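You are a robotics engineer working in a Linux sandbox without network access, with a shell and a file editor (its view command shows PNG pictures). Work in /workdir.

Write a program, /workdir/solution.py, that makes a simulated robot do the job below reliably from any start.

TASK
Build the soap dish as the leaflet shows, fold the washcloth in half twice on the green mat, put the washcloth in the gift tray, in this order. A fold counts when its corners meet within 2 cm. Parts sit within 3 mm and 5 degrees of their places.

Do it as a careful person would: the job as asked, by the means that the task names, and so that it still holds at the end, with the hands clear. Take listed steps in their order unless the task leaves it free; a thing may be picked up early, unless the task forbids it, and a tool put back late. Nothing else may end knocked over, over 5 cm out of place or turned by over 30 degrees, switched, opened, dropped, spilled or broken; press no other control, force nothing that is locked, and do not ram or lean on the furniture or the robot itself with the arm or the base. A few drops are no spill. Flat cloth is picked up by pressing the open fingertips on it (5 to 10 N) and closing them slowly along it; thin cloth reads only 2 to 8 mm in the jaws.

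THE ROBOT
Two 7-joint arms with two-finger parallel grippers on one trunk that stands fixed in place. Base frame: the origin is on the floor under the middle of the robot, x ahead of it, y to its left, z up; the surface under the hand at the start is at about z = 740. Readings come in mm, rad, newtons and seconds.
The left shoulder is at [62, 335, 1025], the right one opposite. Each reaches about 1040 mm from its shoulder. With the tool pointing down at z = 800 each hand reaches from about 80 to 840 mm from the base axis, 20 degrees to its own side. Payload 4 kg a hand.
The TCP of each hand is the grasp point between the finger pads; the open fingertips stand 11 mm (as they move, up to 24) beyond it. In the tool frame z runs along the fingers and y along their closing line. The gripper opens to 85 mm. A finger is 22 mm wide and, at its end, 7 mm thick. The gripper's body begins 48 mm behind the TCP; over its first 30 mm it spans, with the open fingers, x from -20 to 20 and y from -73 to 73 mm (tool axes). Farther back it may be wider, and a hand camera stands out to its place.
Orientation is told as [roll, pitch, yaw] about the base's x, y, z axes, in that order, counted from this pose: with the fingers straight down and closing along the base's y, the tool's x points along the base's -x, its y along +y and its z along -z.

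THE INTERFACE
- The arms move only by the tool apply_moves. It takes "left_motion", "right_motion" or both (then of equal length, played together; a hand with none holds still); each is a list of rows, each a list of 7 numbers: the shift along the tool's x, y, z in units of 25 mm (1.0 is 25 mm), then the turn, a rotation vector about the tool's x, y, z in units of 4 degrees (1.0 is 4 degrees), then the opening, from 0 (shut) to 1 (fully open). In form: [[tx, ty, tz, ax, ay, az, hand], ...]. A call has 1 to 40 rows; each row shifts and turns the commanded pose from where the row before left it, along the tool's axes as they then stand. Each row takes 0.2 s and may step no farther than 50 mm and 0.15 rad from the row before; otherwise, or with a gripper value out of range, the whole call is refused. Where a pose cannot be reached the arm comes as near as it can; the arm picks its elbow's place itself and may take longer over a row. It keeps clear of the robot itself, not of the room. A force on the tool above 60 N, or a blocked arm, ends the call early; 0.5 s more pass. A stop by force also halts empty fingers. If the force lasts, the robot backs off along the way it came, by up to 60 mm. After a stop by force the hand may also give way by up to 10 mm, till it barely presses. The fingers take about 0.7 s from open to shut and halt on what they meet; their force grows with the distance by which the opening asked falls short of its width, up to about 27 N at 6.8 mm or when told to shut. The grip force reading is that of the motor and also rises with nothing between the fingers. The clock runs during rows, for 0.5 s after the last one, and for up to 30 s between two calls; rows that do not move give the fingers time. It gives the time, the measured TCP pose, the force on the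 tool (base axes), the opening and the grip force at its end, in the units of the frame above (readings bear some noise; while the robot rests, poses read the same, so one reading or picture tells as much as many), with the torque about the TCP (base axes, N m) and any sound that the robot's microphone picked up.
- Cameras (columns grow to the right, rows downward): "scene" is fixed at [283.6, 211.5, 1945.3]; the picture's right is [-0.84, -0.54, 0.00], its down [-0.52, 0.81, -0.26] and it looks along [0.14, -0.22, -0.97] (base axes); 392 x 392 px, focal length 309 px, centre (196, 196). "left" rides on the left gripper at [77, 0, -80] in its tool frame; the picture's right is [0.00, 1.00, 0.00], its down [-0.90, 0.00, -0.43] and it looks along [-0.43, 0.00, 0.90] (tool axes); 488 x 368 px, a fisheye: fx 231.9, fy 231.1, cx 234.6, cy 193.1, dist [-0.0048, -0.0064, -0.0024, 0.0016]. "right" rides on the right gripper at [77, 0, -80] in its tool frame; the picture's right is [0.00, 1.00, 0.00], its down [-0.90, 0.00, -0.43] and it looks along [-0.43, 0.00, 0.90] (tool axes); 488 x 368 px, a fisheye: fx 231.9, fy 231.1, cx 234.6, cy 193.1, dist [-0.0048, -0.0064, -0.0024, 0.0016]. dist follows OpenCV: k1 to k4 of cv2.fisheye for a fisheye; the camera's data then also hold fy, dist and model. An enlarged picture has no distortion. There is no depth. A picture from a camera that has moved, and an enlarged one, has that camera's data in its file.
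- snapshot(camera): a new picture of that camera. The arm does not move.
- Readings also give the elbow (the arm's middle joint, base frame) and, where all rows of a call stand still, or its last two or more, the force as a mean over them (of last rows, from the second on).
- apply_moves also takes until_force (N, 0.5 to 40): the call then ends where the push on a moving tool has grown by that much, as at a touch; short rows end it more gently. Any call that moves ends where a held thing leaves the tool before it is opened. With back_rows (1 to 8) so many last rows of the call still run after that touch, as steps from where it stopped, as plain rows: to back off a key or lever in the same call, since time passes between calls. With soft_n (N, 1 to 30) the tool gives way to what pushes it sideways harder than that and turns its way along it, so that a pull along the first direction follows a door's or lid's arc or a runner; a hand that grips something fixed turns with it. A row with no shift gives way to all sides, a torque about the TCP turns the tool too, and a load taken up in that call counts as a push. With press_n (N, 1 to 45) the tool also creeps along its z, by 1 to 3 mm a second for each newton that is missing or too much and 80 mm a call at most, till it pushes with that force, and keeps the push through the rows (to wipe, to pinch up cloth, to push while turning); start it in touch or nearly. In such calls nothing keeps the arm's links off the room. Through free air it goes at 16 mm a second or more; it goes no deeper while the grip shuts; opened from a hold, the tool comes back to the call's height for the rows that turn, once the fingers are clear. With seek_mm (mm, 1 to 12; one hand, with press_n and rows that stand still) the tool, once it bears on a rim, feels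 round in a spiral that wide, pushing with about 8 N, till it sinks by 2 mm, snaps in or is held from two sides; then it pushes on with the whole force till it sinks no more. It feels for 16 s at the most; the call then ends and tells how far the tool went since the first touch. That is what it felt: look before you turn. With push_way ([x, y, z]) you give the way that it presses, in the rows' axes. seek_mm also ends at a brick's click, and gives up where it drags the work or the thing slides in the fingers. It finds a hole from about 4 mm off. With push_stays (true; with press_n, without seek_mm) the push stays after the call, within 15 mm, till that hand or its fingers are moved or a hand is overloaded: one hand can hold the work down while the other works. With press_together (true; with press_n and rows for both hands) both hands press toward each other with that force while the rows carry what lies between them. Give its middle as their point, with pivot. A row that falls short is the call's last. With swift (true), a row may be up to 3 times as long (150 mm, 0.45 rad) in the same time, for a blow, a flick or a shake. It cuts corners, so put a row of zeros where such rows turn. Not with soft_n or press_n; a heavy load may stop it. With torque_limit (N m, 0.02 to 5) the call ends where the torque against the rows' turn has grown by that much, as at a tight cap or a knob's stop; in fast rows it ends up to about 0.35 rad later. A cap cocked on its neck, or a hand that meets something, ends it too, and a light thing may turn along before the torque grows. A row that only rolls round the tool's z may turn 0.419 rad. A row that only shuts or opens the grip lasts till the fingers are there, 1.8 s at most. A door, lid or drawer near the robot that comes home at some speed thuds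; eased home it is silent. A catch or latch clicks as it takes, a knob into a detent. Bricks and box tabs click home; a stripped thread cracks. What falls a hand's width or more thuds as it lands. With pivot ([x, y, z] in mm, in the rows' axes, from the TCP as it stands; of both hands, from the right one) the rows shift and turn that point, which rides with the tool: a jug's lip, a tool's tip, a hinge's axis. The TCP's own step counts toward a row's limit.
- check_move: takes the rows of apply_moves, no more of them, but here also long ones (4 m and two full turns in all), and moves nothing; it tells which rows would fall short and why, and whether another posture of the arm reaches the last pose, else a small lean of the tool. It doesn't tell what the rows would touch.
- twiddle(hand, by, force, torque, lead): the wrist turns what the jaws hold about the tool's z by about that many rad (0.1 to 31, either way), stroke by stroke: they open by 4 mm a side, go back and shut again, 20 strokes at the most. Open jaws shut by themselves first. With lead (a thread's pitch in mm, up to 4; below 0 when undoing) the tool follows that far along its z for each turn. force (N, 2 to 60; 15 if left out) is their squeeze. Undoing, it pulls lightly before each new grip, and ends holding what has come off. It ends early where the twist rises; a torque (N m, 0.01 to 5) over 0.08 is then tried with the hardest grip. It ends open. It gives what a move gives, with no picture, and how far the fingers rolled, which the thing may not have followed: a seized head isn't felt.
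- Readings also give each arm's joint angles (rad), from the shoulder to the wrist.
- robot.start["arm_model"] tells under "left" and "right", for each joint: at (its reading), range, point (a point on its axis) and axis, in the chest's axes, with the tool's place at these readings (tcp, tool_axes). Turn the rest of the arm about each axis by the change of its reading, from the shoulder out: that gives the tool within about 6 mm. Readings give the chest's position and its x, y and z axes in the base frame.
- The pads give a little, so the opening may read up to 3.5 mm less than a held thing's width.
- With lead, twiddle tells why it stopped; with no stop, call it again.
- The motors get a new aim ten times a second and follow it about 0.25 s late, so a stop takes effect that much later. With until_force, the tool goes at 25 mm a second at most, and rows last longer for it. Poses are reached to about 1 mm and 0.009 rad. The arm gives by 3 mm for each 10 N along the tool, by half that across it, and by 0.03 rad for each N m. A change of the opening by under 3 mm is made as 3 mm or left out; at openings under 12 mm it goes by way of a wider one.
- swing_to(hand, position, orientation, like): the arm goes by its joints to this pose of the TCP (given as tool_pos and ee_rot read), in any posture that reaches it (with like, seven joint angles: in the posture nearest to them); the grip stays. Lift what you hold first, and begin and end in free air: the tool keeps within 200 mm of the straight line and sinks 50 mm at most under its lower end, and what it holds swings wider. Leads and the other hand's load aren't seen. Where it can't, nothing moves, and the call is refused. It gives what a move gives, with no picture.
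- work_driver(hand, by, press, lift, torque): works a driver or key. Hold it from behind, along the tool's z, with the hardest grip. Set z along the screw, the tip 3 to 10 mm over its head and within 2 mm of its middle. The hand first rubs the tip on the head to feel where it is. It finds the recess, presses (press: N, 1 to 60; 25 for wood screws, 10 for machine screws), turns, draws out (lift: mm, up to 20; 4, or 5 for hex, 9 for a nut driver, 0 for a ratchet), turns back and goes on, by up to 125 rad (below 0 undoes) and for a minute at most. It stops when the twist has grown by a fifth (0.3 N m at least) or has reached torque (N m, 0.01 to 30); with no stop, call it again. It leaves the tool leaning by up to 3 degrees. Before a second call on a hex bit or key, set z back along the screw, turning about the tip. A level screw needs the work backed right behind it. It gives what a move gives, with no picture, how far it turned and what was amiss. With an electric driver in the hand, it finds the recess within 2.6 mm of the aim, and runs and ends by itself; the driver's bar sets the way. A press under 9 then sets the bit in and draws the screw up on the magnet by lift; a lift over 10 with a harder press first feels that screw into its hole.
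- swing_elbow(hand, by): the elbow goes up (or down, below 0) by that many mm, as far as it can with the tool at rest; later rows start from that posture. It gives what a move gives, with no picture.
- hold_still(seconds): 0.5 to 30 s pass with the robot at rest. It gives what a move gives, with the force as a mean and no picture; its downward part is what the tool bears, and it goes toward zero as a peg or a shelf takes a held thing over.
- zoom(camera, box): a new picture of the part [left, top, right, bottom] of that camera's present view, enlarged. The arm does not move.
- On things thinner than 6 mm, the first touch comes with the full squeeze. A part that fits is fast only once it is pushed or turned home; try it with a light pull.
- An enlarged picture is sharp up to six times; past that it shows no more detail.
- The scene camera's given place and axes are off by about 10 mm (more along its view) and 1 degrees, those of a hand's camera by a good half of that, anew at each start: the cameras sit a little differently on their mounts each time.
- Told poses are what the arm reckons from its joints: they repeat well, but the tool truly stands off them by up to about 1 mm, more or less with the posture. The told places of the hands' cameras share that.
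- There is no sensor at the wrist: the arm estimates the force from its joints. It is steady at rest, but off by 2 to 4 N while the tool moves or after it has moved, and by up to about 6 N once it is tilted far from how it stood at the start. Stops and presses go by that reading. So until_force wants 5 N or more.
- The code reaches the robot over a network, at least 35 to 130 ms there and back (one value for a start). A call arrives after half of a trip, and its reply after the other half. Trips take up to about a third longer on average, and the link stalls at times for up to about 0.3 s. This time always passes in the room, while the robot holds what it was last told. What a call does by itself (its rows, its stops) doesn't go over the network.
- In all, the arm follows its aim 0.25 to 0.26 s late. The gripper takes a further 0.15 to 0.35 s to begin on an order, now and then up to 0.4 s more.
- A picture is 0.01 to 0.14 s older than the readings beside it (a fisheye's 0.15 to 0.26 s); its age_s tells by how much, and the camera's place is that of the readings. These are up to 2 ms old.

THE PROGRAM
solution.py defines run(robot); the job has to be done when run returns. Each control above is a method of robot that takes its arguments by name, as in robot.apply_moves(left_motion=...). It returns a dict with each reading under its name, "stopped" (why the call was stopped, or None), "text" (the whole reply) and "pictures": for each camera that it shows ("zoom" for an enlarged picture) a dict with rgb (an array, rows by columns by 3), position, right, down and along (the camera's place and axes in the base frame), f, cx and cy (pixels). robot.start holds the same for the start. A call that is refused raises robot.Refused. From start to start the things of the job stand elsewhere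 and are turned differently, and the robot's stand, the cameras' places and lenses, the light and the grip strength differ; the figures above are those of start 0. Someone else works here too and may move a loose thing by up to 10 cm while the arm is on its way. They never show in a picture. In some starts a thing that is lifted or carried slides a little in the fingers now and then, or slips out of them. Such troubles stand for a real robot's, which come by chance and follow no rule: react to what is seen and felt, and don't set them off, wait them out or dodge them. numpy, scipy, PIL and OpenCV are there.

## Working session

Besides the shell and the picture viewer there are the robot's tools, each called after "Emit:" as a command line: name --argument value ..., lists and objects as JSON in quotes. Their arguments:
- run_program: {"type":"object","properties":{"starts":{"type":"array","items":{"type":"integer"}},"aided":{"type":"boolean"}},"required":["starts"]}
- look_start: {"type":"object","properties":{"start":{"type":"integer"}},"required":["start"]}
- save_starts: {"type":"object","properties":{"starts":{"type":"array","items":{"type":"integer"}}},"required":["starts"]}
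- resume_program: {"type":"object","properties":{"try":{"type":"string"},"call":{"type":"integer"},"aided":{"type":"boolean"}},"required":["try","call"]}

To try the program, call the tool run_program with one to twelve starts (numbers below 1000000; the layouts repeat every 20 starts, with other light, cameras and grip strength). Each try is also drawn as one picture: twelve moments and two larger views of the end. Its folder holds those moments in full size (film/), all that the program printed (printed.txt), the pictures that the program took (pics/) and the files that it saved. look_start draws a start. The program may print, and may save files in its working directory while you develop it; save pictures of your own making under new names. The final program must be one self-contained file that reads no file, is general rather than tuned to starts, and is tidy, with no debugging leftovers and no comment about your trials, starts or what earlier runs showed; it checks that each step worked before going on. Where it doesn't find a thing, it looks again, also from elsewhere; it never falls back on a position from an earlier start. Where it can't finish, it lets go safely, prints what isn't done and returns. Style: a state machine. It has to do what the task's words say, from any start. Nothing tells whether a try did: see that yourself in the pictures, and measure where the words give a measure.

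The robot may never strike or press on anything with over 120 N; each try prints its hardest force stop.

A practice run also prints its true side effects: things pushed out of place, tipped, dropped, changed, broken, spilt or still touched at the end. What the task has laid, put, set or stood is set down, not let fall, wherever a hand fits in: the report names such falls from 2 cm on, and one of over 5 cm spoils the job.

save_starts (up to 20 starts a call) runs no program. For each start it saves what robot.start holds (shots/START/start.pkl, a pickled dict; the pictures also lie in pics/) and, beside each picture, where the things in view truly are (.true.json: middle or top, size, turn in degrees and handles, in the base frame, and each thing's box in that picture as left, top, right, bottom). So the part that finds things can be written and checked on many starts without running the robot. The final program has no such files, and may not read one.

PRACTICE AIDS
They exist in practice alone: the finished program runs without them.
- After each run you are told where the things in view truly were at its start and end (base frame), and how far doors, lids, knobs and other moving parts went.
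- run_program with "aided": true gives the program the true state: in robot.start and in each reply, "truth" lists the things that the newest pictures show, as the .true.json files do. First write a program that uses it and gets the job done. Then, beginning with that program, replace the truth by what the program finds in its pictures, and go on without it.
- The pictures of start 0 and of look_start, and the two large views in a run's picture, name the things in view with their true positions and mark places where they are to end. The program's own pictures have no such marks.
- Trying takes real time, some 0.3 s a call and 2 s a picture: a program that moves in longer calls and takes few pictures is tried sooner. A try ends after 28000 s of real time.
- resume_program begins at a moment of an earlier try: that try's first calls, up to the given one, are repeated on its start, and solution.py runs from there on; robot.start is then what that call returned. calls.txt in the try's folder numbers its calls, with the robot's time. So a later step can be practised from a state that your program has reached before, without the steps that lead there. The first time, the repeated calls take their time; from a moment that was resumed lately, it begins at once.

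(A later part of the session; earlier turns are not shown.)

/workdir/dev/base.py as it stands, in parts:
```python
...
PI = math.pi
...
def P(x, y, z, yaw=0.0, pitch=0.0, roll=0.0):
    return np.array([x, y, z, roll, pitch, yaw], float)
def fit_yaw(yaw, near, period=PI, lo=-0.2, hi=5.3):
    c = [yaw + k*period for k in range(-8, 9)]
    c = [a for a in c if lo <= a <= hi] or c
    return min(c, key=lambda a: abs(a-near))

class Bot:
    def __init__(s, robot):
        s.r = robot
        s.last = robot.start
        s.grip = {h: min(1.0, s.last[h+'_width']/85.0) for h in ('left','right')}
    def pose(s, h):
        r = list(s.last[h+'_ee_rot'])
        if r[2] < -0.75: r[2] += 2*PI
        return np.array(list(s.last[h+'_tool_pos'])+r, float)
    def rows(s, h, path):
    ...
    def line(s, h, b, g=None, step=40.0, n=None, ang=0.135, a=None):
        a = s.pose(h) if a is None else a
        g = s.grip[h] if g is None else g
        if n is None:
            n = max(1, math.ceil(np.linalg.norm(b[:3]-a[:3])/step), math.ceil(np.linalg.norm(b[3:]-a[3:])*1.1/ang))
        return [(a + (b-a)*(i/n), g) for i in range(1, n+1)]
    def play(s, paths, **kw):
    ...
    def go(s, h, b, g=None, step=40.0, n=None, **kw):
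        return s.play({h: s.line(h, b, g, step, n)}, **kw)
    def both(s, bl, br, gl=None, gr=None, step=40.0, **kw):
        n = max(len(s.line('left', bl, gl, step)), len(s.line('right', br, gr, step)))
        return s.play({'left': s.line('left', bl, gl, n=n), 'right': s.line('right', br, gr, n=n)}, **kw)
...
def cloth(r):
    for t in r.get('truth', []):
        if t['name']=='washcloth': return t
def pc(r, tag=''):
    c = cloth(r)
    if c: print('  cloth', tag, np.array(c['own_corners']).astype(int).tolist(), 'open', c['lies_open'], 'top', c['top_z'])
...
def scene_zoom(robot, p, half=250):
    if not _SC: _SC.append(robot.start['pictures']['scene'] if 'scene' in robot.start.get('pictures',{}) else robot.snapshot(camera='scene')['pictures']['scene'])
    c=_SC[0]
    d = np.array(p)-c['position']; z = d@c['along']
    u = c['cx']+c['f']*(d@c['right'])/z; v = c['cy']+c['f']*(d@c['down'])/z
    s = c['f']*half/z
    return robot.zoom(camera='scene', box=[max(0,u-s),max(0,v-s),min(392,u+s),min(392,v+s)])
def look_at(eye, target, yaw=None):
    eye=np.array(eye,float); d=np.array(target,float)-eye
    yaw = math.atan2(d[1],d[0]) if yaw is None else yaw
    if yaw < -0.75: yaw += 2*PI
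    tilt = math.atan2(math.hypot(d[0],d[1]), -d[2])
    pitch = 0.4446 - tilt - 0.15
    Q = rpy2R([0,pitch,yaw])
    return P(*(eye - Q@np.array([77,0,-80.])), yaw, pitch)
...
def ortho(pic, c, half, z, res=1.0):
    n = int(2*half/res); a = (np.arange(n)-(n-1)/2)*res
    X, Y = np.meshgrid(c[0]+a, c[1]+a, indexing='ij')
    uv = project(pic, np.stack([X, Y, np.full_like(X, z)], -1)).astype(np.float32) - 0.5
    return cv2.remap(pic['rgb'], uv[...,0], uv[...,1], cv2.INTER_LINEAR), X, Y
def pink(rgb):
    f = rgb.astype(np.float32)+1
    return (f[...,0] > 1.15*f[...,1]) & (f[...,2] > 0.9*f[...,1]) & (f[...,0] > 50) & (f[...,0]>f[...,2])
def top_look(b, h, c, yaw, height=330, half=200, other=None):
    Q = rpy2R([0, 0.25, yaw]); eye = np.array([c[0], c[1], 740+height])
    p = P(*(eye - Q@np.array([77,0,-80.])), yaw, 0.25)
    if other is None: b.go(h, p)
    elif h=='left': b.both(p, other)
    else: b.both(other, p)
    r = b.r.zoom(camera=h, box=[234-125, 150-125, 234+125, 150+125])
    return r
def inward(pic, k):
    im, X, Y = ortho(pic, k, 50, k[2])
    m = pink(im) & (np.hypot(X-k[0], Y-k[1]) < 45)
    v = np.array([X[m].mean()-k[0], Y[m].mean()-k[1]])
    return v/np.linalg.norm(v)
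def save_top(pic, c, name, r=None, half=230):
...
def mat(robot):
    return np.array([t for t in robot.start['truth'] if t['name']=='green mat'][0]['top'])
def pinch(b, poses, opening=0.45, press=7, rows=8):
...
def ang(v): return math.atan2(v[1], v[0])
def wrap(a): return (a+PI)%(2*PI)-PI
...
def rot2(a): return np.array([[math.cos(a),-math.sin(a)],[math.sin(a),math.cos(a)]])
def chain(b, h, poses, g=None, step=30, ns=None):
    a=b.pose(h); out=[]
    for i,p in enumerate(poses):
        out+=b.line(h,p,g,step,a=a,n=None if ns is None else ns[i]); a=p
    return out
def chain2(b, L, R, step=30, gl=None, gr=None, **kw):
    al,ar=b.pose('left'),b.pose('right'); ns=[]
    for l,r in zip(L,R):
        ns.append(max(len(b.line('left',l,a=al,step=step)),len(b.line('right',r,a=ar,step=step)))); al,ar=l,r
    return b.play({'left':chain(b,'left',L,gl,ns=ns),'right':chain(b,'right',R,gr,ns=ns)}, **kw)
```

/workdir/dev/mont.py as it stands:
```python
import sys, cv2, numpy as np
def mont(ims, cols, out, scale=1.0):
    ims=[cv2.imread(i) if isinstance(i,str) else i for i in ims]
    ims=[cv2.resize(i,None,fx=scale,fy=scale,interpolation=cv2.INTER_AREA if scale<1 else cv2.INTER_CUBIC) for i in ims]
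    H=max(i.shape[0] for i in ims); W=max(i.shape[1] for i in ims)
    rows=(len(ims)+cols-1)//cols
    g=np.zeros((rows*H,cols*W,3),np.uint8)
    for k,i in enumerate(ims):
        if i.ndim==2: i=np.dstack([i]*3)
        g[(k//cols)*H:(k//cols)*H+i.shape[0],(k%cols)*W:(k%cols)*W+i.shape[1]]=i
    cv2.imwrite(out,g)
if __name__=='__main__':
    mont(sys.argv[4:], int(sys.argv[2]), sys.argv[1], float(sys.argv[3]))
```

View /workdir/v/a.png

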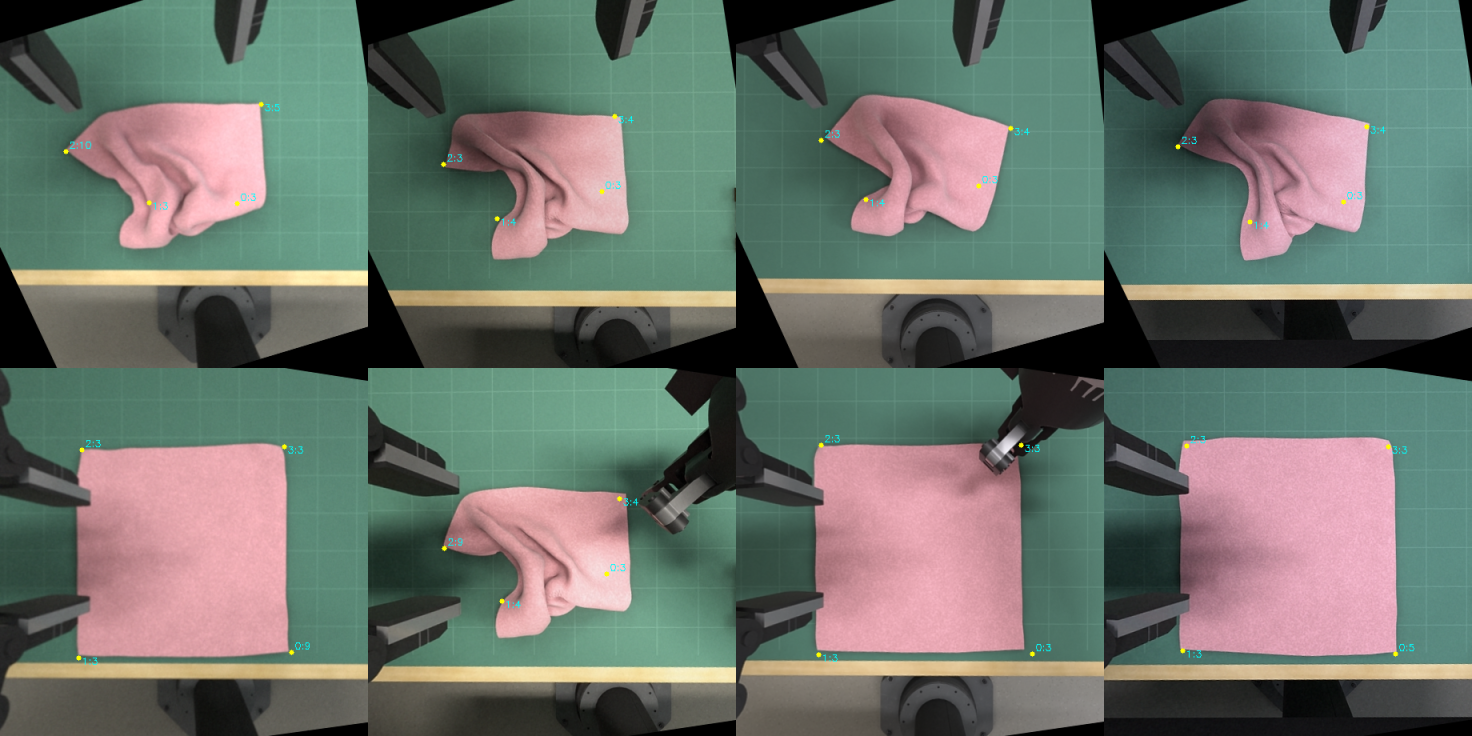

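```bash
cd /workdir; python3 -c "
import pickle, json, numpy as np
for i in range(20):
    s=pickle.load(open(f'shots/{i}/start.pkl','rb'))
    p=s['pictures']
    print(i,s['left_joint angles'],s['right_joint angles'],s['left_ee_rot'][2],s['right_ee_rot'][2],[ (c,p[c]['rgb'].shape[:2],p[c]['f'],p[c].get('model','')[:1]) for c in p])
for i in range(20):
    s=pickle.load(open(f'shots/{i}/start.pkl','rb'))
    for h in ('left','right'):
        p=s['pictures'][h]; print(i,h,np.round(p['position']-s[h+'_tool_pos'],1),np.round(p['along'],3),p['cx'],p['cy'],end=' | ')
    print()
"
```

```text
0 [0.417, 0.318, -0.442, 1.497, 0.136, 1.356, 2.274] [0.672, 0.494, 1.225, 1.534, -0.466, 1.44, -2.566] 0.0 0.002 [('scene', (392, 392), 309.1, ''), ('right', (368, 488), 231.9, 'f'), ('left', (368, 488), 231.9, 'f')]
1 [0.175, 0.602, -0.525, 1.182, 0.291, 1.429, 2.477] [-0.602, 0.684, -1.143, 1.405, 0.62, 1.438, 2.613] 0.0 0.0 [('scene', (392, 392), 308.9, ''), ('right', (368, 488), 231.9, 'f'), ('left', (368, 488), 231.9, 'f')]
2 [0.412, 0.414, -0.29, 1.213, 0.115, 1.531, 2.459] [0.333, 0.389, 0.862, 1.614, -0.307, 1.278, -2.56] 0.0 0.002 [('scene', (392, 392), 385.8, ''), ('right', (368, 488), 231.9, 'f'), ('left', (368, 488), 231.9, 'f')]
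3 [-0.106, 0.562, -0.747, 1.408, 0.382, 1.318, 2.484] [-0.74, 0.586, -1.438, 1.506, 0.579, 1.55, 2.457] 0.0 0.0 [('scene', (392, 392), 334.1, ''), ('right', (368, 488), 231.9, 'f'), ('left', (368, 488), 231.9, 'f')]
4 [-0.061, 0.391, -0.468, 1.4, 0.175, 1.393, 2.733] [-0.508, 0.522, -1.164, 1.417, 0.478, 1.508, 2.508] 0.0 0.0 [('scene', (392, 392), 436.3, ''), ('right', (368, 488), 231.9, 'f'), ('left', (368, 488), 231.9, 'f')]
5 [0.059, 0.271, -0.485, 1.497, 0.127, 1.405, 2.59] [-0.257, 0.543, -0.899, 1.428, 0.424, 1.374, 2.487] 0.002 0.0 [('scene', (392, 392), 294.8, ''), ('right', (368, 488), 231.9, 'f'), ('left', (368, 488), 231.9, 'f')]
6 [0.417, 0.689, -0.382, 0.775, 0.243, 1.709, 2.457] [0.599, 0.548, 1.025, 1.525, -0.475, 1.337, -2.67] 0.0 0.001 [('scene', (392, 392), 435.0, ''), ('right', (368, 488), 231.9, 'f'), ('left', (368, 488), 231.9, 'f')]
7 [0.154, 0.309, -0.435, 1.457, 0.131, 1.403, 2.55] [-0.497, 0.539, -1.183, 1.403, 0.496, 1.52, 2.485] 0.002 0.0 [('scene', (392, 392), 298.7, ''), ('right', (368, 488), 231.9, 'f'), ('left', (368, 488), 231.9, 'f')]
8 [0.899, 0.391, 0.141, 1.534, -0.058, 1.22, 2.393] [0.065, 0.414, 0.724, 1.501, -0.279, 1.332, -2.457] 0.0 0.0 [('scene', (392, 392), 365.3, ''), ('right', (368, 488), 231.9, 'f'), ('left', (368, 488), 231.9, 'f')]
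9 [0.22, 0.422, -0.501, 1.428, 0.204, 1.34, 2.407] [-0.688, 0.686, -1.197, 1.459, 0.639, 1.428, 2.621] 0.005 0.0 [('scene', (392, 392), 421.2, ''), ('right', (368, 488), 231.9, 'f'), ('left', (368, 488), 231.9, 'f')]
10 [0.129, 0.578, -0.517, 1.274, 0.279, 1.36, 2.508] [0.545, 0.513, 1.141, 1.44, -0.464, 1.48, -2.553] 0.0 0.002 [('scene', (392, 392), 300.2, ''), ('right', (368, 488), 231.9, 'f'), ('left', (368, 488), 231.9, 'f')]
11 [0.332, 0.618, -0.382, 0.92, 0.218, 1.637, 2.508] [0.585, 0.264, 1.038, 1.653, -0.23, 1.356, -2.656] 0.0 -0.002 [('scene', (392, 392), 334.5, ''), ('right', (368, 488), 231.9, 'f'), ('left', (368, 488), 231.9, 'f')]
12 [0.243, 0.627, -0.504, 1.077, 0.288, 1.503, 2.457] [0.482, 0.567, 0.927, 1.464, -0.457, 1.337, -2.667] 0.001 0.002 [('scene', (392, 392), 300.9, ''), ('right', (368, 488), 231.9, 'f'), ('left', (368, 488), 231.9, 'f')]
13 [0.353, 0.401, -0.346, 1.274, 0.133, 1.489, 2.456] [0.483, 0.515, 0.976, 1.405, -0.424, 1.442, -2.656] 0.002 0.0 [('scene', (392, 392), 339.5, ''), ('right', (368, 488), 231.9, 'f'), ('left', (368, 488), 231.9, 'f')]
14 [0.836, 0.36, 0.045, 1.382, -0.016, 1.4, 2.351] [0.403, 0.26, 0.941, 1.564, -0.211, 1.424, -2.59] 0.0 -0.002 [('scene', (392, 392), 312.2, ''), ('right', (368, 488), 231.9, 'f'), ('left', (368, 488), 231.9, 'f')]
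15 [0.244, 0.412, -0.461, 1.419, 0.183, 1.354, 2.431] [-0.771, 0.579, -1.457, 1.511, 0.576, 1.559, 2.47] 0.002 0.002 [('scene', (392, 392), 299.7, ''), ('right', (368, 488), 231.9, 'f'), ('left', (368, 488), 231.9, 'f')]
16 [0.206, 0.405, -0.49, 1.443, 0.19, 1.34, 2.435] [-0.264, 0.496, -0.869, 1.375, 0.372, 1.438, 2.548] 0.002 0.0 [('scene', (392, 392), 431.6, ''), ('right', (368, 488), 231.9, 'f'), ('left', (368, 488), 231.9, 'f')]
17 [-0.133, 0.511, -0.738, 1.372, 0.342, 1.386, 2.539] [-0.347, 0.518, -0.944, 1.473, 0.422, 1.363, 2.52] 0.002 0.0 [('scene', (392, 392), 538.5, ''), ('right', (368, 488), 231.9, 'f'), ('left', (368, 488), 231.9, 'f')]
18 [0.351, 0.417, -0.344, 1.36, 0.14, 1.388, 2.447] [0.297, 0.49, 0.869, 1.539, -0.384, 1.292, -2.52] 0.002 0.002 [('scene', (392, 392), 538.5, ''), ('right', (368, 488), 231.9, 'f'), ('left', (368, 488), 231.9, 'f')]
19 [-0.101, 0.271, -0.649, 1.552, 0.164, 1.375, 2.576] [-0.522, 0.693, -1.049, 1.414, 0.6, 1.375, 2.602] 0.003 0.0 [('scene', (392, 392), 417.1, ''), ('right', (368, 488), 231.9, 'f'), ('left', (368, 488), 231.9, 'f')]
0 left [-77.3   0.1  79.6] [ 0.432 -0.    -0.902] 234.6 193.1 | 0 right [-77.   -0.5  80.5] [ 0.432  0.    -0.902] 234.6 193.1 | 
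1 left [-76.7  -0.4  79.7] [ 0.428  0.001 -0.904] 234.6 193.1 | 1 right [-76.5  -0.3  80.4] [ 0.429  0.001 -0.903] 234.6 193.1 | 
2 left [-77.3  -0.2  80.1] [ 0.431  0.    -0.902] 234.6 193.1 | 2 right [-77.1  -0.6  80.3] [ 0.432 -0.    -0.902] 234.6 193.1 | 
3 left [-76.9  -0.3  79.7] [ 0.431  0.001 -0.902] 234.6 193.1 | 3 right [-76.6  -0.5  80.3] [ 0.431  0.002 -0.902] 234.6 193.1 | 
4 left [-77.   -0.5  79.7] [ 0.431 -0.    -0.902] 234.6 193.1 | 4 right [-76.6  -0.6  80.5] [ 0.432  0.    -0.902] 234.6 193.1 | 
5 left [-76.5  -0.2  79.7] [ 0.43   0.001 -0.903] 234.6 193.1 | 5 right [-76.5   0.4  80.7] [ 0.431  0.001 -0.903] 234.6 193.1 | 
6 left [-76.8   0.2  79.9] [ 0.432 -0.    -0.902] 234.6 193.1 | 6 right [-78.3   0.4  79.8] [ 0.432 -0.    -0.902] 234.6 193.1 | 
7 left [-76.8   0.2  79.9] [ 0.431 -0.001 -0.902] 234.6 193.1 | 7 right [-76.8   0.7  80.1] [ 0.432 -0.002 -0.902] 234.6 193.1 | 
8 left [-77.1  -0.5  79.9] [ 0.432  0.001 -0.902] 234.6 193.1 | 8 right [-76.9  -0.8  80.4] [ 0.432  0.    -0.902] 234.6 193.1 | 
9 left [-76.8  -0.2  79.3] [ 0.432  0.002 -0.902] 234.6 193.1 | 9 right [-76.8   0.4  80.3] [ 0.432  0.001 -0.902] 234.6 193.1 | 
10 left [-77.4   0.1  79.8] [ 0.43  -0.    -0.903] 234.6 193.1 | 10 right [-77.5  -0.8  80.7] [ 0.431  0.    -0.902] 234.6 193.1 | 
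11 left [-77.2  -0.3  79.6] [ 0.43   0.    -0.903] 234.6 193.1 | 11 right [-77.   -0.4  80.3] [ 0.431 -0.003 -0.902] 234.6 193.1 | 
12 left [-77.1  -0.7  79.8] [ 0.432  0.002 -0.902] 234.6 193.1 | 12 right [-76.6  -0.8  80.2] [ 0.431  0.001 -0.902] 234.6 193.1 | 
13 left [-76.8  -0.6  79.3] [ 0.431  0.001 -0.902] 234.6 193.1 | 13 right [-76.7  -0.4  80.4] [ 0.432  0.    -0.902] 234.6 193.1 | 
14 left [-79.8   0.   78.6] [ 0.43   0.001 -0.903] 234.6 193.1 | 14 right [-78.    0.2  80.4] [ 0.432 -0.002 -0.902] 234.6 193.1 | 
15 left [-76.9   0.2  79.5] [ 0.429 -0.    -0.903] 234.6 193.1 | 15 right [-77.3   0.3  80.7] [ 0.429 -0.001 -0.903] 234.6 193.1 | 
16 left [-77.3   0.6  79.9] [ 0.429 -0.    -0.903] 234.6 193.1 | 16 right [-77.3   0.2  80.2] [ 0.43   0.003 -0.903] 234.6 193.1 | 
17 left [-77.    0.5  79.5] [ 0.432  0.001 -0.902] 234.6 193.1 | 17 right [-77.2   0.5  80.4] [ 0.433  0.    -0.902] 234.6 193.1 | 
18 left [-76.6   0.4  79.8] [ 0.431 -0.002 -0.902] 234.6 193.1 | 18 right [-76.8   1.   80.6] [ 0.431 -0.002 -0.902] 234.6 193.1 | 
19 left [-76.7  -0.3  79.6] [ 0.432  0.002 -0.902] 234.6 193.1 | 19 right [-76.2   0.   80.5] [ 0.432  0.001 -0.902] 234.6 193.1 | 
```

```bash
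cd /workdir; python3 - <<'EOF'
import re
s=open('dev/base.py').read()
s=s.replace("""        s.last = robot.start
""","""        s.last = robot.start if 'left_tool_pos' in robot.start else robot.hold_still(seconds=0.5)
""")
s=s.replace("""        if r[2] < -0.75: r[2] += 2*PI
""","""        p = s.last[h+'_tool_pos']; sg = 1 if h=='left' else -1
        est = PI + math.atan2(p[1]-sg*330, p[0]-60) - sg*s.last[h+'_joint angles'][6]
        r[2] = est + (r[2]-est+PI)%(2*PI)-PI
""")
s+='''
def az(h, p): return math.atan2(p[1]-(330 if h=='left' else -330), p[0]-60)
def fy(h, p, yaw, near=None, period=PI):
    a=az(h,p)
    return fit_yaw(yaw, a+PI if near is None else near, period, a+0.45, a+2*PI-0.45)
def look(b, h, c, name=None, yaw=None, height=300, other=None):
    r = top_look(b,h,c,fy(h,c,0,b.pose(h)[5],PI/2) if yaw is None else yaw,height=height,other=other); pc(r,name)
    if name: save_top(r['pictures']['zoom'],c,name+'.png',r,half=180)
    return r['pictures']['zoom'], np.array(cloth(r)['own_corners'])
'''
open('dev/base.py','w').write(s)
EOF
cat > dev/e1.py <<'EOF'
def run(robot):
    t0=time.time()
    b = Bot(robot)
    C=np.array(cloth(robot.start)['own_corners']); cen=C.mean(0)[:2]
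    k=C[3]
    pr=look_at([k[0]-40,k[1]-110,850],k,PI/2-0.3)
    b.go('left',P(cen[0],cen[1]+150,950,b.pose('left')[5]))
    b.go('right',pr)
    robot.zoom(camera='right',box=[174,100,294,220])
    # fold the near edge onto the far edge
    OP=0.4; inset=12; side=22
    ex=((C[2]+C[3])-(C[0]+C[1]))[:2]; ex/=np.linalg.norm(ex); ey=np.array([-ex[1],ex[0]])
    gl=C[1,:2]+ex*inset-ey*side; gr=C[0,:2]+ex*inset+ey*side
    a=ang(ex)
    yl=fy('left',gl,a-PI/2,period=2*PI); yr=fy('right',gr,a+PI/2,period=2*PI)
    yl=a+1.5*PI; yr=a+PI/2
    print(yl,yr)
    b.go('right',P(*gr,900,yr))
    pinch(b,{'left':P(*gl,768,yl),'right':P(*gr,768,yr)},OP)
    robot.zoom(camera='left',box=[154,140,314,300])
    D=266-2*inset-12
    L=[];R=[]
    for t in np.linspace(0,1,13)[1:]:
        d=D*(1-math.cos(PI*t))/2; z=770+95*math.sin(PI*t)+6*t
        L.append(P(*(gl+ex*d),z,yl)); R.append(P(*(gr+ex*d),z,yr))
    r=chain2(b,L[:7],R[:7],step=20)
    r=scene_zoom(robot,[*cen,780],200); pc(r)
    r=chain2(b,L[7:],R[7:],step=20)
    r=robot.zoom(camera='left',box=[114,80,354,320]); pc(r)
    b.both(b.pose('left'),b.pose('right'),0.45,0.45); robot.hold_still(seconds=0.7)
    r=robot.zoom(camera='left',box=[114,80,354,320]); pc(r)
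    up=np.array([0,0,90,0,0,0])
    r=chain2(b,[L[-1]+up],[R[-1]+up],step=20)
    look(b,'left',cen,'top1',other=P(400,-250,950,yr))
    print('real',time.time()-t0)
EOF
cat dev/base.py dev/e1.py > solution.py
```

```text
(no output)
```

Emit:
resume_program --try "007_start0" --call 21 --aided true

```text
start 0: the program ran to its end; ended at 90 s after 22 calls; force stops 0; side effects: none; picture: runs/008_start0/film.png
truly, at the start (base frame, mm): soap dish frame middle [432.0, -258.0, 748.0], turned -102.0 degrees; wooden slat middle [583.0, -214.0, 754.0], turned -177.0 degrees; wooden slat middle [585.0, -252.0, 754.0], turned -177.0 degrees; wooden slat middle [587.0, -290.0, 754.0], turned -177.0 degrees; wooden slat middle [589.0, -328.0, 754.0], turned -177.0 degrees; wooden slat middle [591.0, -366.0, 754.0], turned -177.0 degrees; wooden slat middle [592.0, -404.0, 754.0], turned -177.0 degrees; violet soap bar middle [681.0, -305.0, 757.0], turned -87.0 degrees; washcloth middle [547.0, 248.0, 758.0], its own corners [[599.0, 202.0, 743.0], [500.0, 245.0, 743.0], [451.0, 346.0, 752.0], [683.0, 275.0, 745.0]], 44% lying open; green mat top [734.0, -80.0, 740.0], turned 90.0 degrees; gift tray top [634.0, -307.0, 745.0], turned -87.0 degrees; gift tray middle [634.0, -307.0, 752.0], turned -87.0 degrees; wing nut middle [661.0, -650.0, 758.0], turned -180.0 degrees
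truly, at the end (base frame, mm): soap dish frame middle [432.0, -258.0, 748.0], turned -102.0 degrees; wooden slat middle [583.0, -214.0, 754.0], turned -177.0 degrees; wooden slat middle [585.0, -252.0, 754.0], turned -177.0 degrees; wooden slat middle [587.0, -290.0, 754.0], turned -177.0 degrees; wooden slat middle [589.0, -328.0, 754.0], turned -177.0 degrees; wooden slat middle [591.0, -366.0, 754.0], turned -177.0 degrees; wooden slat middle [592.0, -404.0, 754.0], turned -177.0 degrees; violet soap bar middle [681.0, -305.0, 757.0], turned -87.0 degrees; washcloth middle [582.0, 125.0, 748.0], its own corners [[618.0, -5.0, 766.0], [614.0, 258.0, 770.0], [618.0, 259.0, 743.0], [628.0, -2.0, 743.0]], 46% lying open; green mat top [734.0, -80.0, 740.0], turned 90.0 degrees; gift tray top [634.0, -307.0, 745.0], turned -87.0 degrees; gift tray middle [634.0, -307.0, 752.0], turned -87.0 degrees; leaflet middle [915.0, -109.0, 873.0], turned -92.0 degrees
4.722059858764858 1.5804672051750648
t=69.3 left pos=[396.0, 229.1, 767.9] rot=[0.005, -0.003, -1.56] F=[1.2, -0.5, 7.0] w=4.0 gf=27.0 stop=None
t=75.3 right pos=[402.6, 8.9, 767.3] rot=[-0.001, -0.007, 1.583] F=[0.5, 1.0, 6.1] w=4.3 gf=26.5 stop=None
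  cloth  [[542, -7, 837], [535, 255, 840], [627, 257, 743], [631, -4, 743]] open 0.51 top 852.0
  cloth  [[630, -6, 753], [618, 254, 752], [623, 257, 742], [625, -3, 742]] open 0.44 top 768.0
  cloth  [[619, -5, 766], [610, 257, 766], [618, 259, 743], [628, -2, 743]] open 0.46 top 767.0
  cloth top1 [[618, -5, 766], [614, 258, 770], [618, 259, 743], [628, -2, 743]] open 0.46 top 770.0
real 96.61644339561462
```

```bash
cd /workdir; P=runs/008_start0/pics; ls $P | tr '\n' ' '; python3 dev/mont.py v/a.png 4 0.8 $(ls $P/*.png | grep -v 000_ | tail -6) runs/008_start0/top1.png
```

```text
029_zoom.json 029_zoom.png 033_zoom.json 033_zoom.png 044_zoom.json 044_zoom.png 046_scene.json 046_scene.png 047_zoom.json 047_zoom.png 049_zoom.json 049_zoom.png 053_zoom.json 053_zoom.png 056_zoom.json 056_zoom.png 
```

View /workdir/v/a.png

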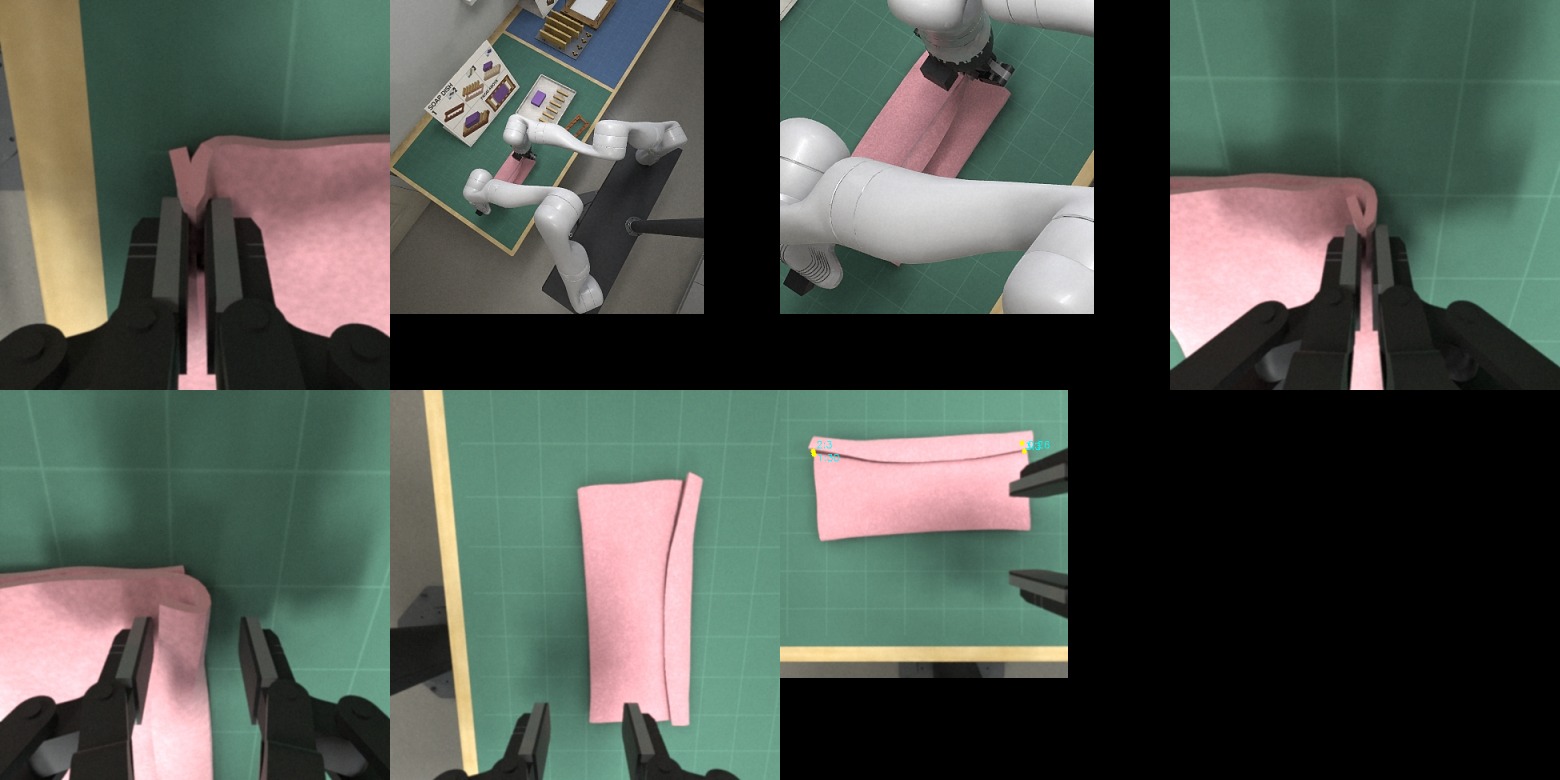

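```bash
cd /workdir; P=runs/008_start0/pics; python3 - <<'EOF'
import cv2,sys
sys.path.insert(0,'dev')
from mont import mont
P='runs/008_start0/pics/'
a=cv2.imread(P+'033_zoom.png'); b=cv2.imread(P+'044_zoom.png')[130:330,150:350]; c=cv2.imread(P+'053_zoom.png')[170:370,130:330]
up=lambda i: cv2.resize(cv2.convertScaleAbs(i,alpha=1.3),(488,488),interpolation=cv2.INTER_CUBIC)
mont([a,up(b),up(c)],3,'v/a.png')
EOF
```

```text
(no output)
```

View /workdir/v/a.png

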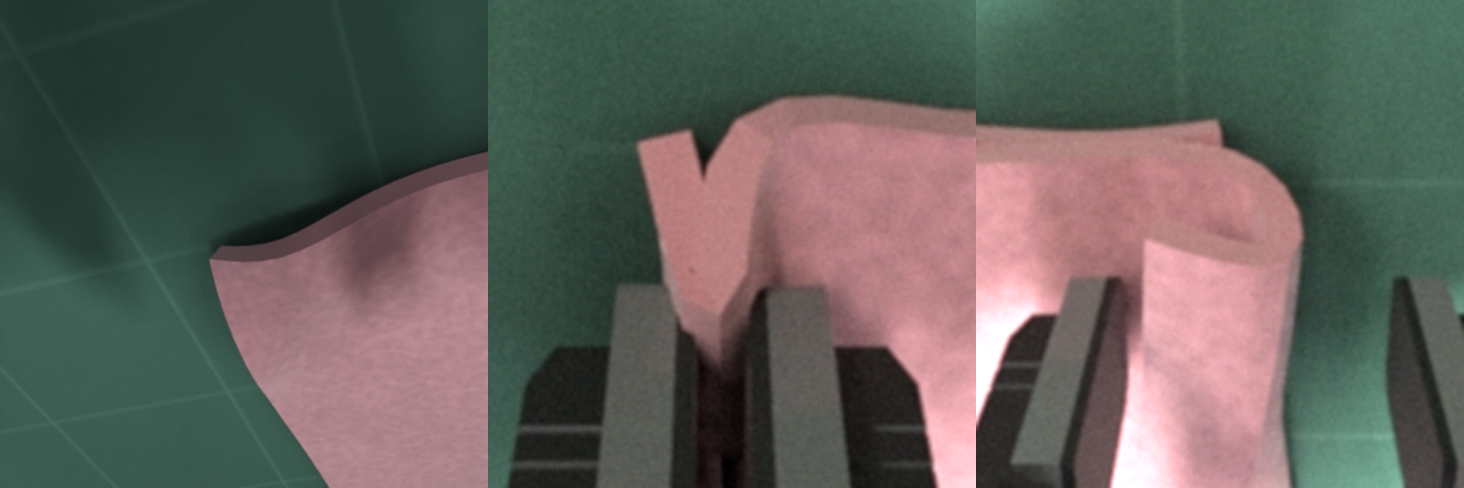

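```bash
cd /workdir; python3 - <<'EOF'
import pickle
L=[pickle.load(open(f'shots/{i}/start.pkl','rb')) for i in range(20)]
import json
F=[[t for t in json.load(open(f'shots/{i}/pics/000_scene.true.json'))['things'] if t['name']=='soap dish frame'][0]['centre'][:2] for i in range(20)]
open('dev/base.py','a').write(f'''
_FR={F}
def layout(robot):
    c=[t for t in robot.start['truth'] if t['name']=='soap dish frame'][0]['centre'][:2]
    return int(np.argmin(np.linalg.norm(np.array(_FR)-c,axis=1)))
'''+'''
def home(b):
    for h,p in (('left',(430,230,1000)),('right',(430,-330,1000))):
        b.last=b.r.swing_to(hand=h,position=list(p),orientation=[0,0,PI],like=[0,0.4,0,1.5,0,1.2,0])
    print(b.last['t'],b.last['left_joint angles'],b.last['right_joint angles'],b.last['left_elbow'],b.last['right_elbow'])
def pinch(b, poses, opening=0.45, press=7, rows=8, hover=70):
    hs = list(poses)
    dz=lambda p,d: p+np.array([0,0,d,0,0,0])
    n=max(len(b.line(h,dz(poses[h],hover))) for h in hs)
    b.play({h: b.line(h,dz(poses[h],hover),opening,n=n)+b.line(h,dz(poses[h],4),opening,n=3,a=dz(poses[h],hover)) for h in hs})
    for h in hs:
        b.go(h, dz(poses[h],-10), n=3, until_force=6)
    rw=[[0,0,0,0,0,0,float(g)] for g in list(np.linspace(opening,0,rows+1)[1:])+[0,0]]
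    b.last=r=b.r.apply_moves(**{h+'_motion':rw for h in hs}, press_n=press)
    for h in hs: b.grip[h]=0
    print('  pinch',r['t'],[(r[h+'_tool_pos'][2],r[h+'_width'],r[h+'_gripper_force']) for h in hs])
def release(b, hs, g=0.45, up=80):
    b.play({h:[(b.pose(h),g)]*4+b.line(h,b.pose(h)+np.array([0,0,up,0,0,0]),g,n=4) for h in hs})
def spread(b, robot, M):
    c = cloth(robot.start); C=np.array(c['own_corners']); cen=np.array(c['centre'][:2])
    e=C[3,:2]-C[2,:2]; turn=wrap(-PI/2-ang(e)); mid=(C[2,:2]+C[3,:2])/2
    W=np.array([M[0]-185,M[1]+200])
    cen2=W+rot2(turn)@(cen-mid)
    yaw=fy('left',cen,ang(e)-PI/2,PI+0.5)
    b.go('left',P(*cen,850,yaw),0.8)
    b.go('left',P(*cen,775,yaw))
    r=b.go('left',P(*cen,750,yaw),n=5,until_force=6)
    z=b.pose('left')[2]
    r=b.go('left',P(*cen2,z,yaw+turn),step=15,press_n=5)
    b.go('left',P(*cen2,860,yaw+turn))
    pic,C=look(b,'left',cen2,'top0')
    po={}; a_in={}
    for h,k in (('left',C[2]),('right',C[3])):
        inw=inward(pic,k); a_in[h]=ang(inw)
        po[h]=P(*(k[:2]+inw*23),768,fy(h,k,a_in[h]-PI/2))
    pinch(b,po,0.48)
    yl=po['left'][5]+wrap(-3*PI/4-a_in['left']); yr=po['right'][5]+wrap(3*PI/4-a_in['right'])
    hw=110; x0=M[0]-365+20; yc=W[1]
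    wp=[(W[0]-30,1040),(x0-10,1040),(x0+10,1000),(x0+222,790),(x0+230,772)]
    r=chain2(b,[P(x,yc+hw,z,yl) for x,z in wp],[P(x,yc-hw,z,yr) for x,z in wp],step=28)
    release(b,['left','right'])
    return np.array([x0+125,yc])
''')
EOF
cat > dev/e1.py <<'EOF'
def run(robot):
    t0=time.time()
    b = Bot(robot); M=mat(robot); k=layout(robot)
    home(b)
    cen=spread(b,robot,M)
    park=P(400,-250,950,b.pose('right')[5])
    pic,C=look(b,'left',cen,'top1',other=park)
    C=C[:,:2]; cen=C.mean(0)
    ex=((C[2]+C[3])-(C[0]+C[1])); ex/=np.linalg.norm(ex); ey=np.array([-ex[1],ex[0]]); a=ang(ex)
    yl=a+1.5*PI; yr=a+PI/2
    if k%2==0:
        gl=(C[1]+C[2])/2-ey*22; gr=(C[0]+C[3])/2+ey*22
        pinch(b,{'left':P(*gl,768,yl),'right':P(*gr,768,yr)},0.45)
        wp=[(0,860),(40,905),(70,905),(40,875),(-80,790),(-100,774)] if k%4==0 else [(-40,860),(-100,905),(-130,905),(-100,875),(20,790),(40,774)]
        chain2(b,[P(*(gl+ex*d),z,yl) for d,z in wp],[P(*(gr+ex*d),z,yr) for d,z in wp],step=22)
        release(b,['left','right'])
    else:
        inset=12; side=22
        gl=C[1]+ex*inset-ey*side; gr=C[0]+ex*inset+ey*side
        pinch(b,{'left':P(*gl,768,yl),'right':P(*gr,768,yr)},0.4)
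        D=266-17-inset-34
        L=[];R=[]
        for t in np.linspace(0,1,13)[1:]:
            d=D*(1-math.cos(PI*t))/2; z=770+90*math.sin(PI*t)+8*t
            L.append(P(*(gl+ex*d),z,yl)); R.append(P(*(gr+ex*d),z,yr))
        chain2(b,L,R,step=20)
        sw=np.array([*(ex*75),0,0,0,0])
        if k%4==1:
            b.play({h:[(b.pose(h),0.4)]*4 for h in ('left','right')})
            chain2(b,[L[-1]+sw],[R[-1]+sw],step=10)
        else:
            chain2(b,[L[-1]+sw*0.25,L[-1]+sw],[R[-1]+sw*0.25,R[-1]+sw],step=10,gl=0.4,gr=0.4)
        release(b,['left','right'])
    pic,C=look(b,'left',cen,'top2',other=park)
    C=C[:,:2]; print('FOLD1',k%4,C[1]-C[2],C[0]-C[3])
    # second fold
    im,X,Y=ortho(pic,cen,220,748); m=pink(im); cen=np.array([X[m].mean(),Y[m].mean()])
    ey=(C[1]+C[2]-C[0]-C[3]); ey/=np.linalg.norm(ey); a=ang(ey)
    mid=C.mean(0); g=cen+ey*((mid-cen)@ey)
    yaw=a+PI/2
    pinch(b,{'left':P(*g,772,yaw)},0.55)
    b.go('left',P(*g,900,yaw),step=22)
    scene_zoom(robot,[*g,800],160)
    wp=[(-60,905),(-30,875),(90,792),(110,778)]
    b.play({'left':chain(b,'left',[P(*(g+ey*d),z,yaw) for d,z in wp],step=22)})
    release(b,['left'],0.55)
    pic,C=look(b,'left',g+ey*50,'top3')
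    print('FOLD2',np.round(np.linalg.norm(C[:,None,:2]-C[None,:,:2],axis=2).max()),'real',time.time()-t0)
EOF
cat dev/base.py dev/e1.py > solution.py
```

```text
(no output)
```

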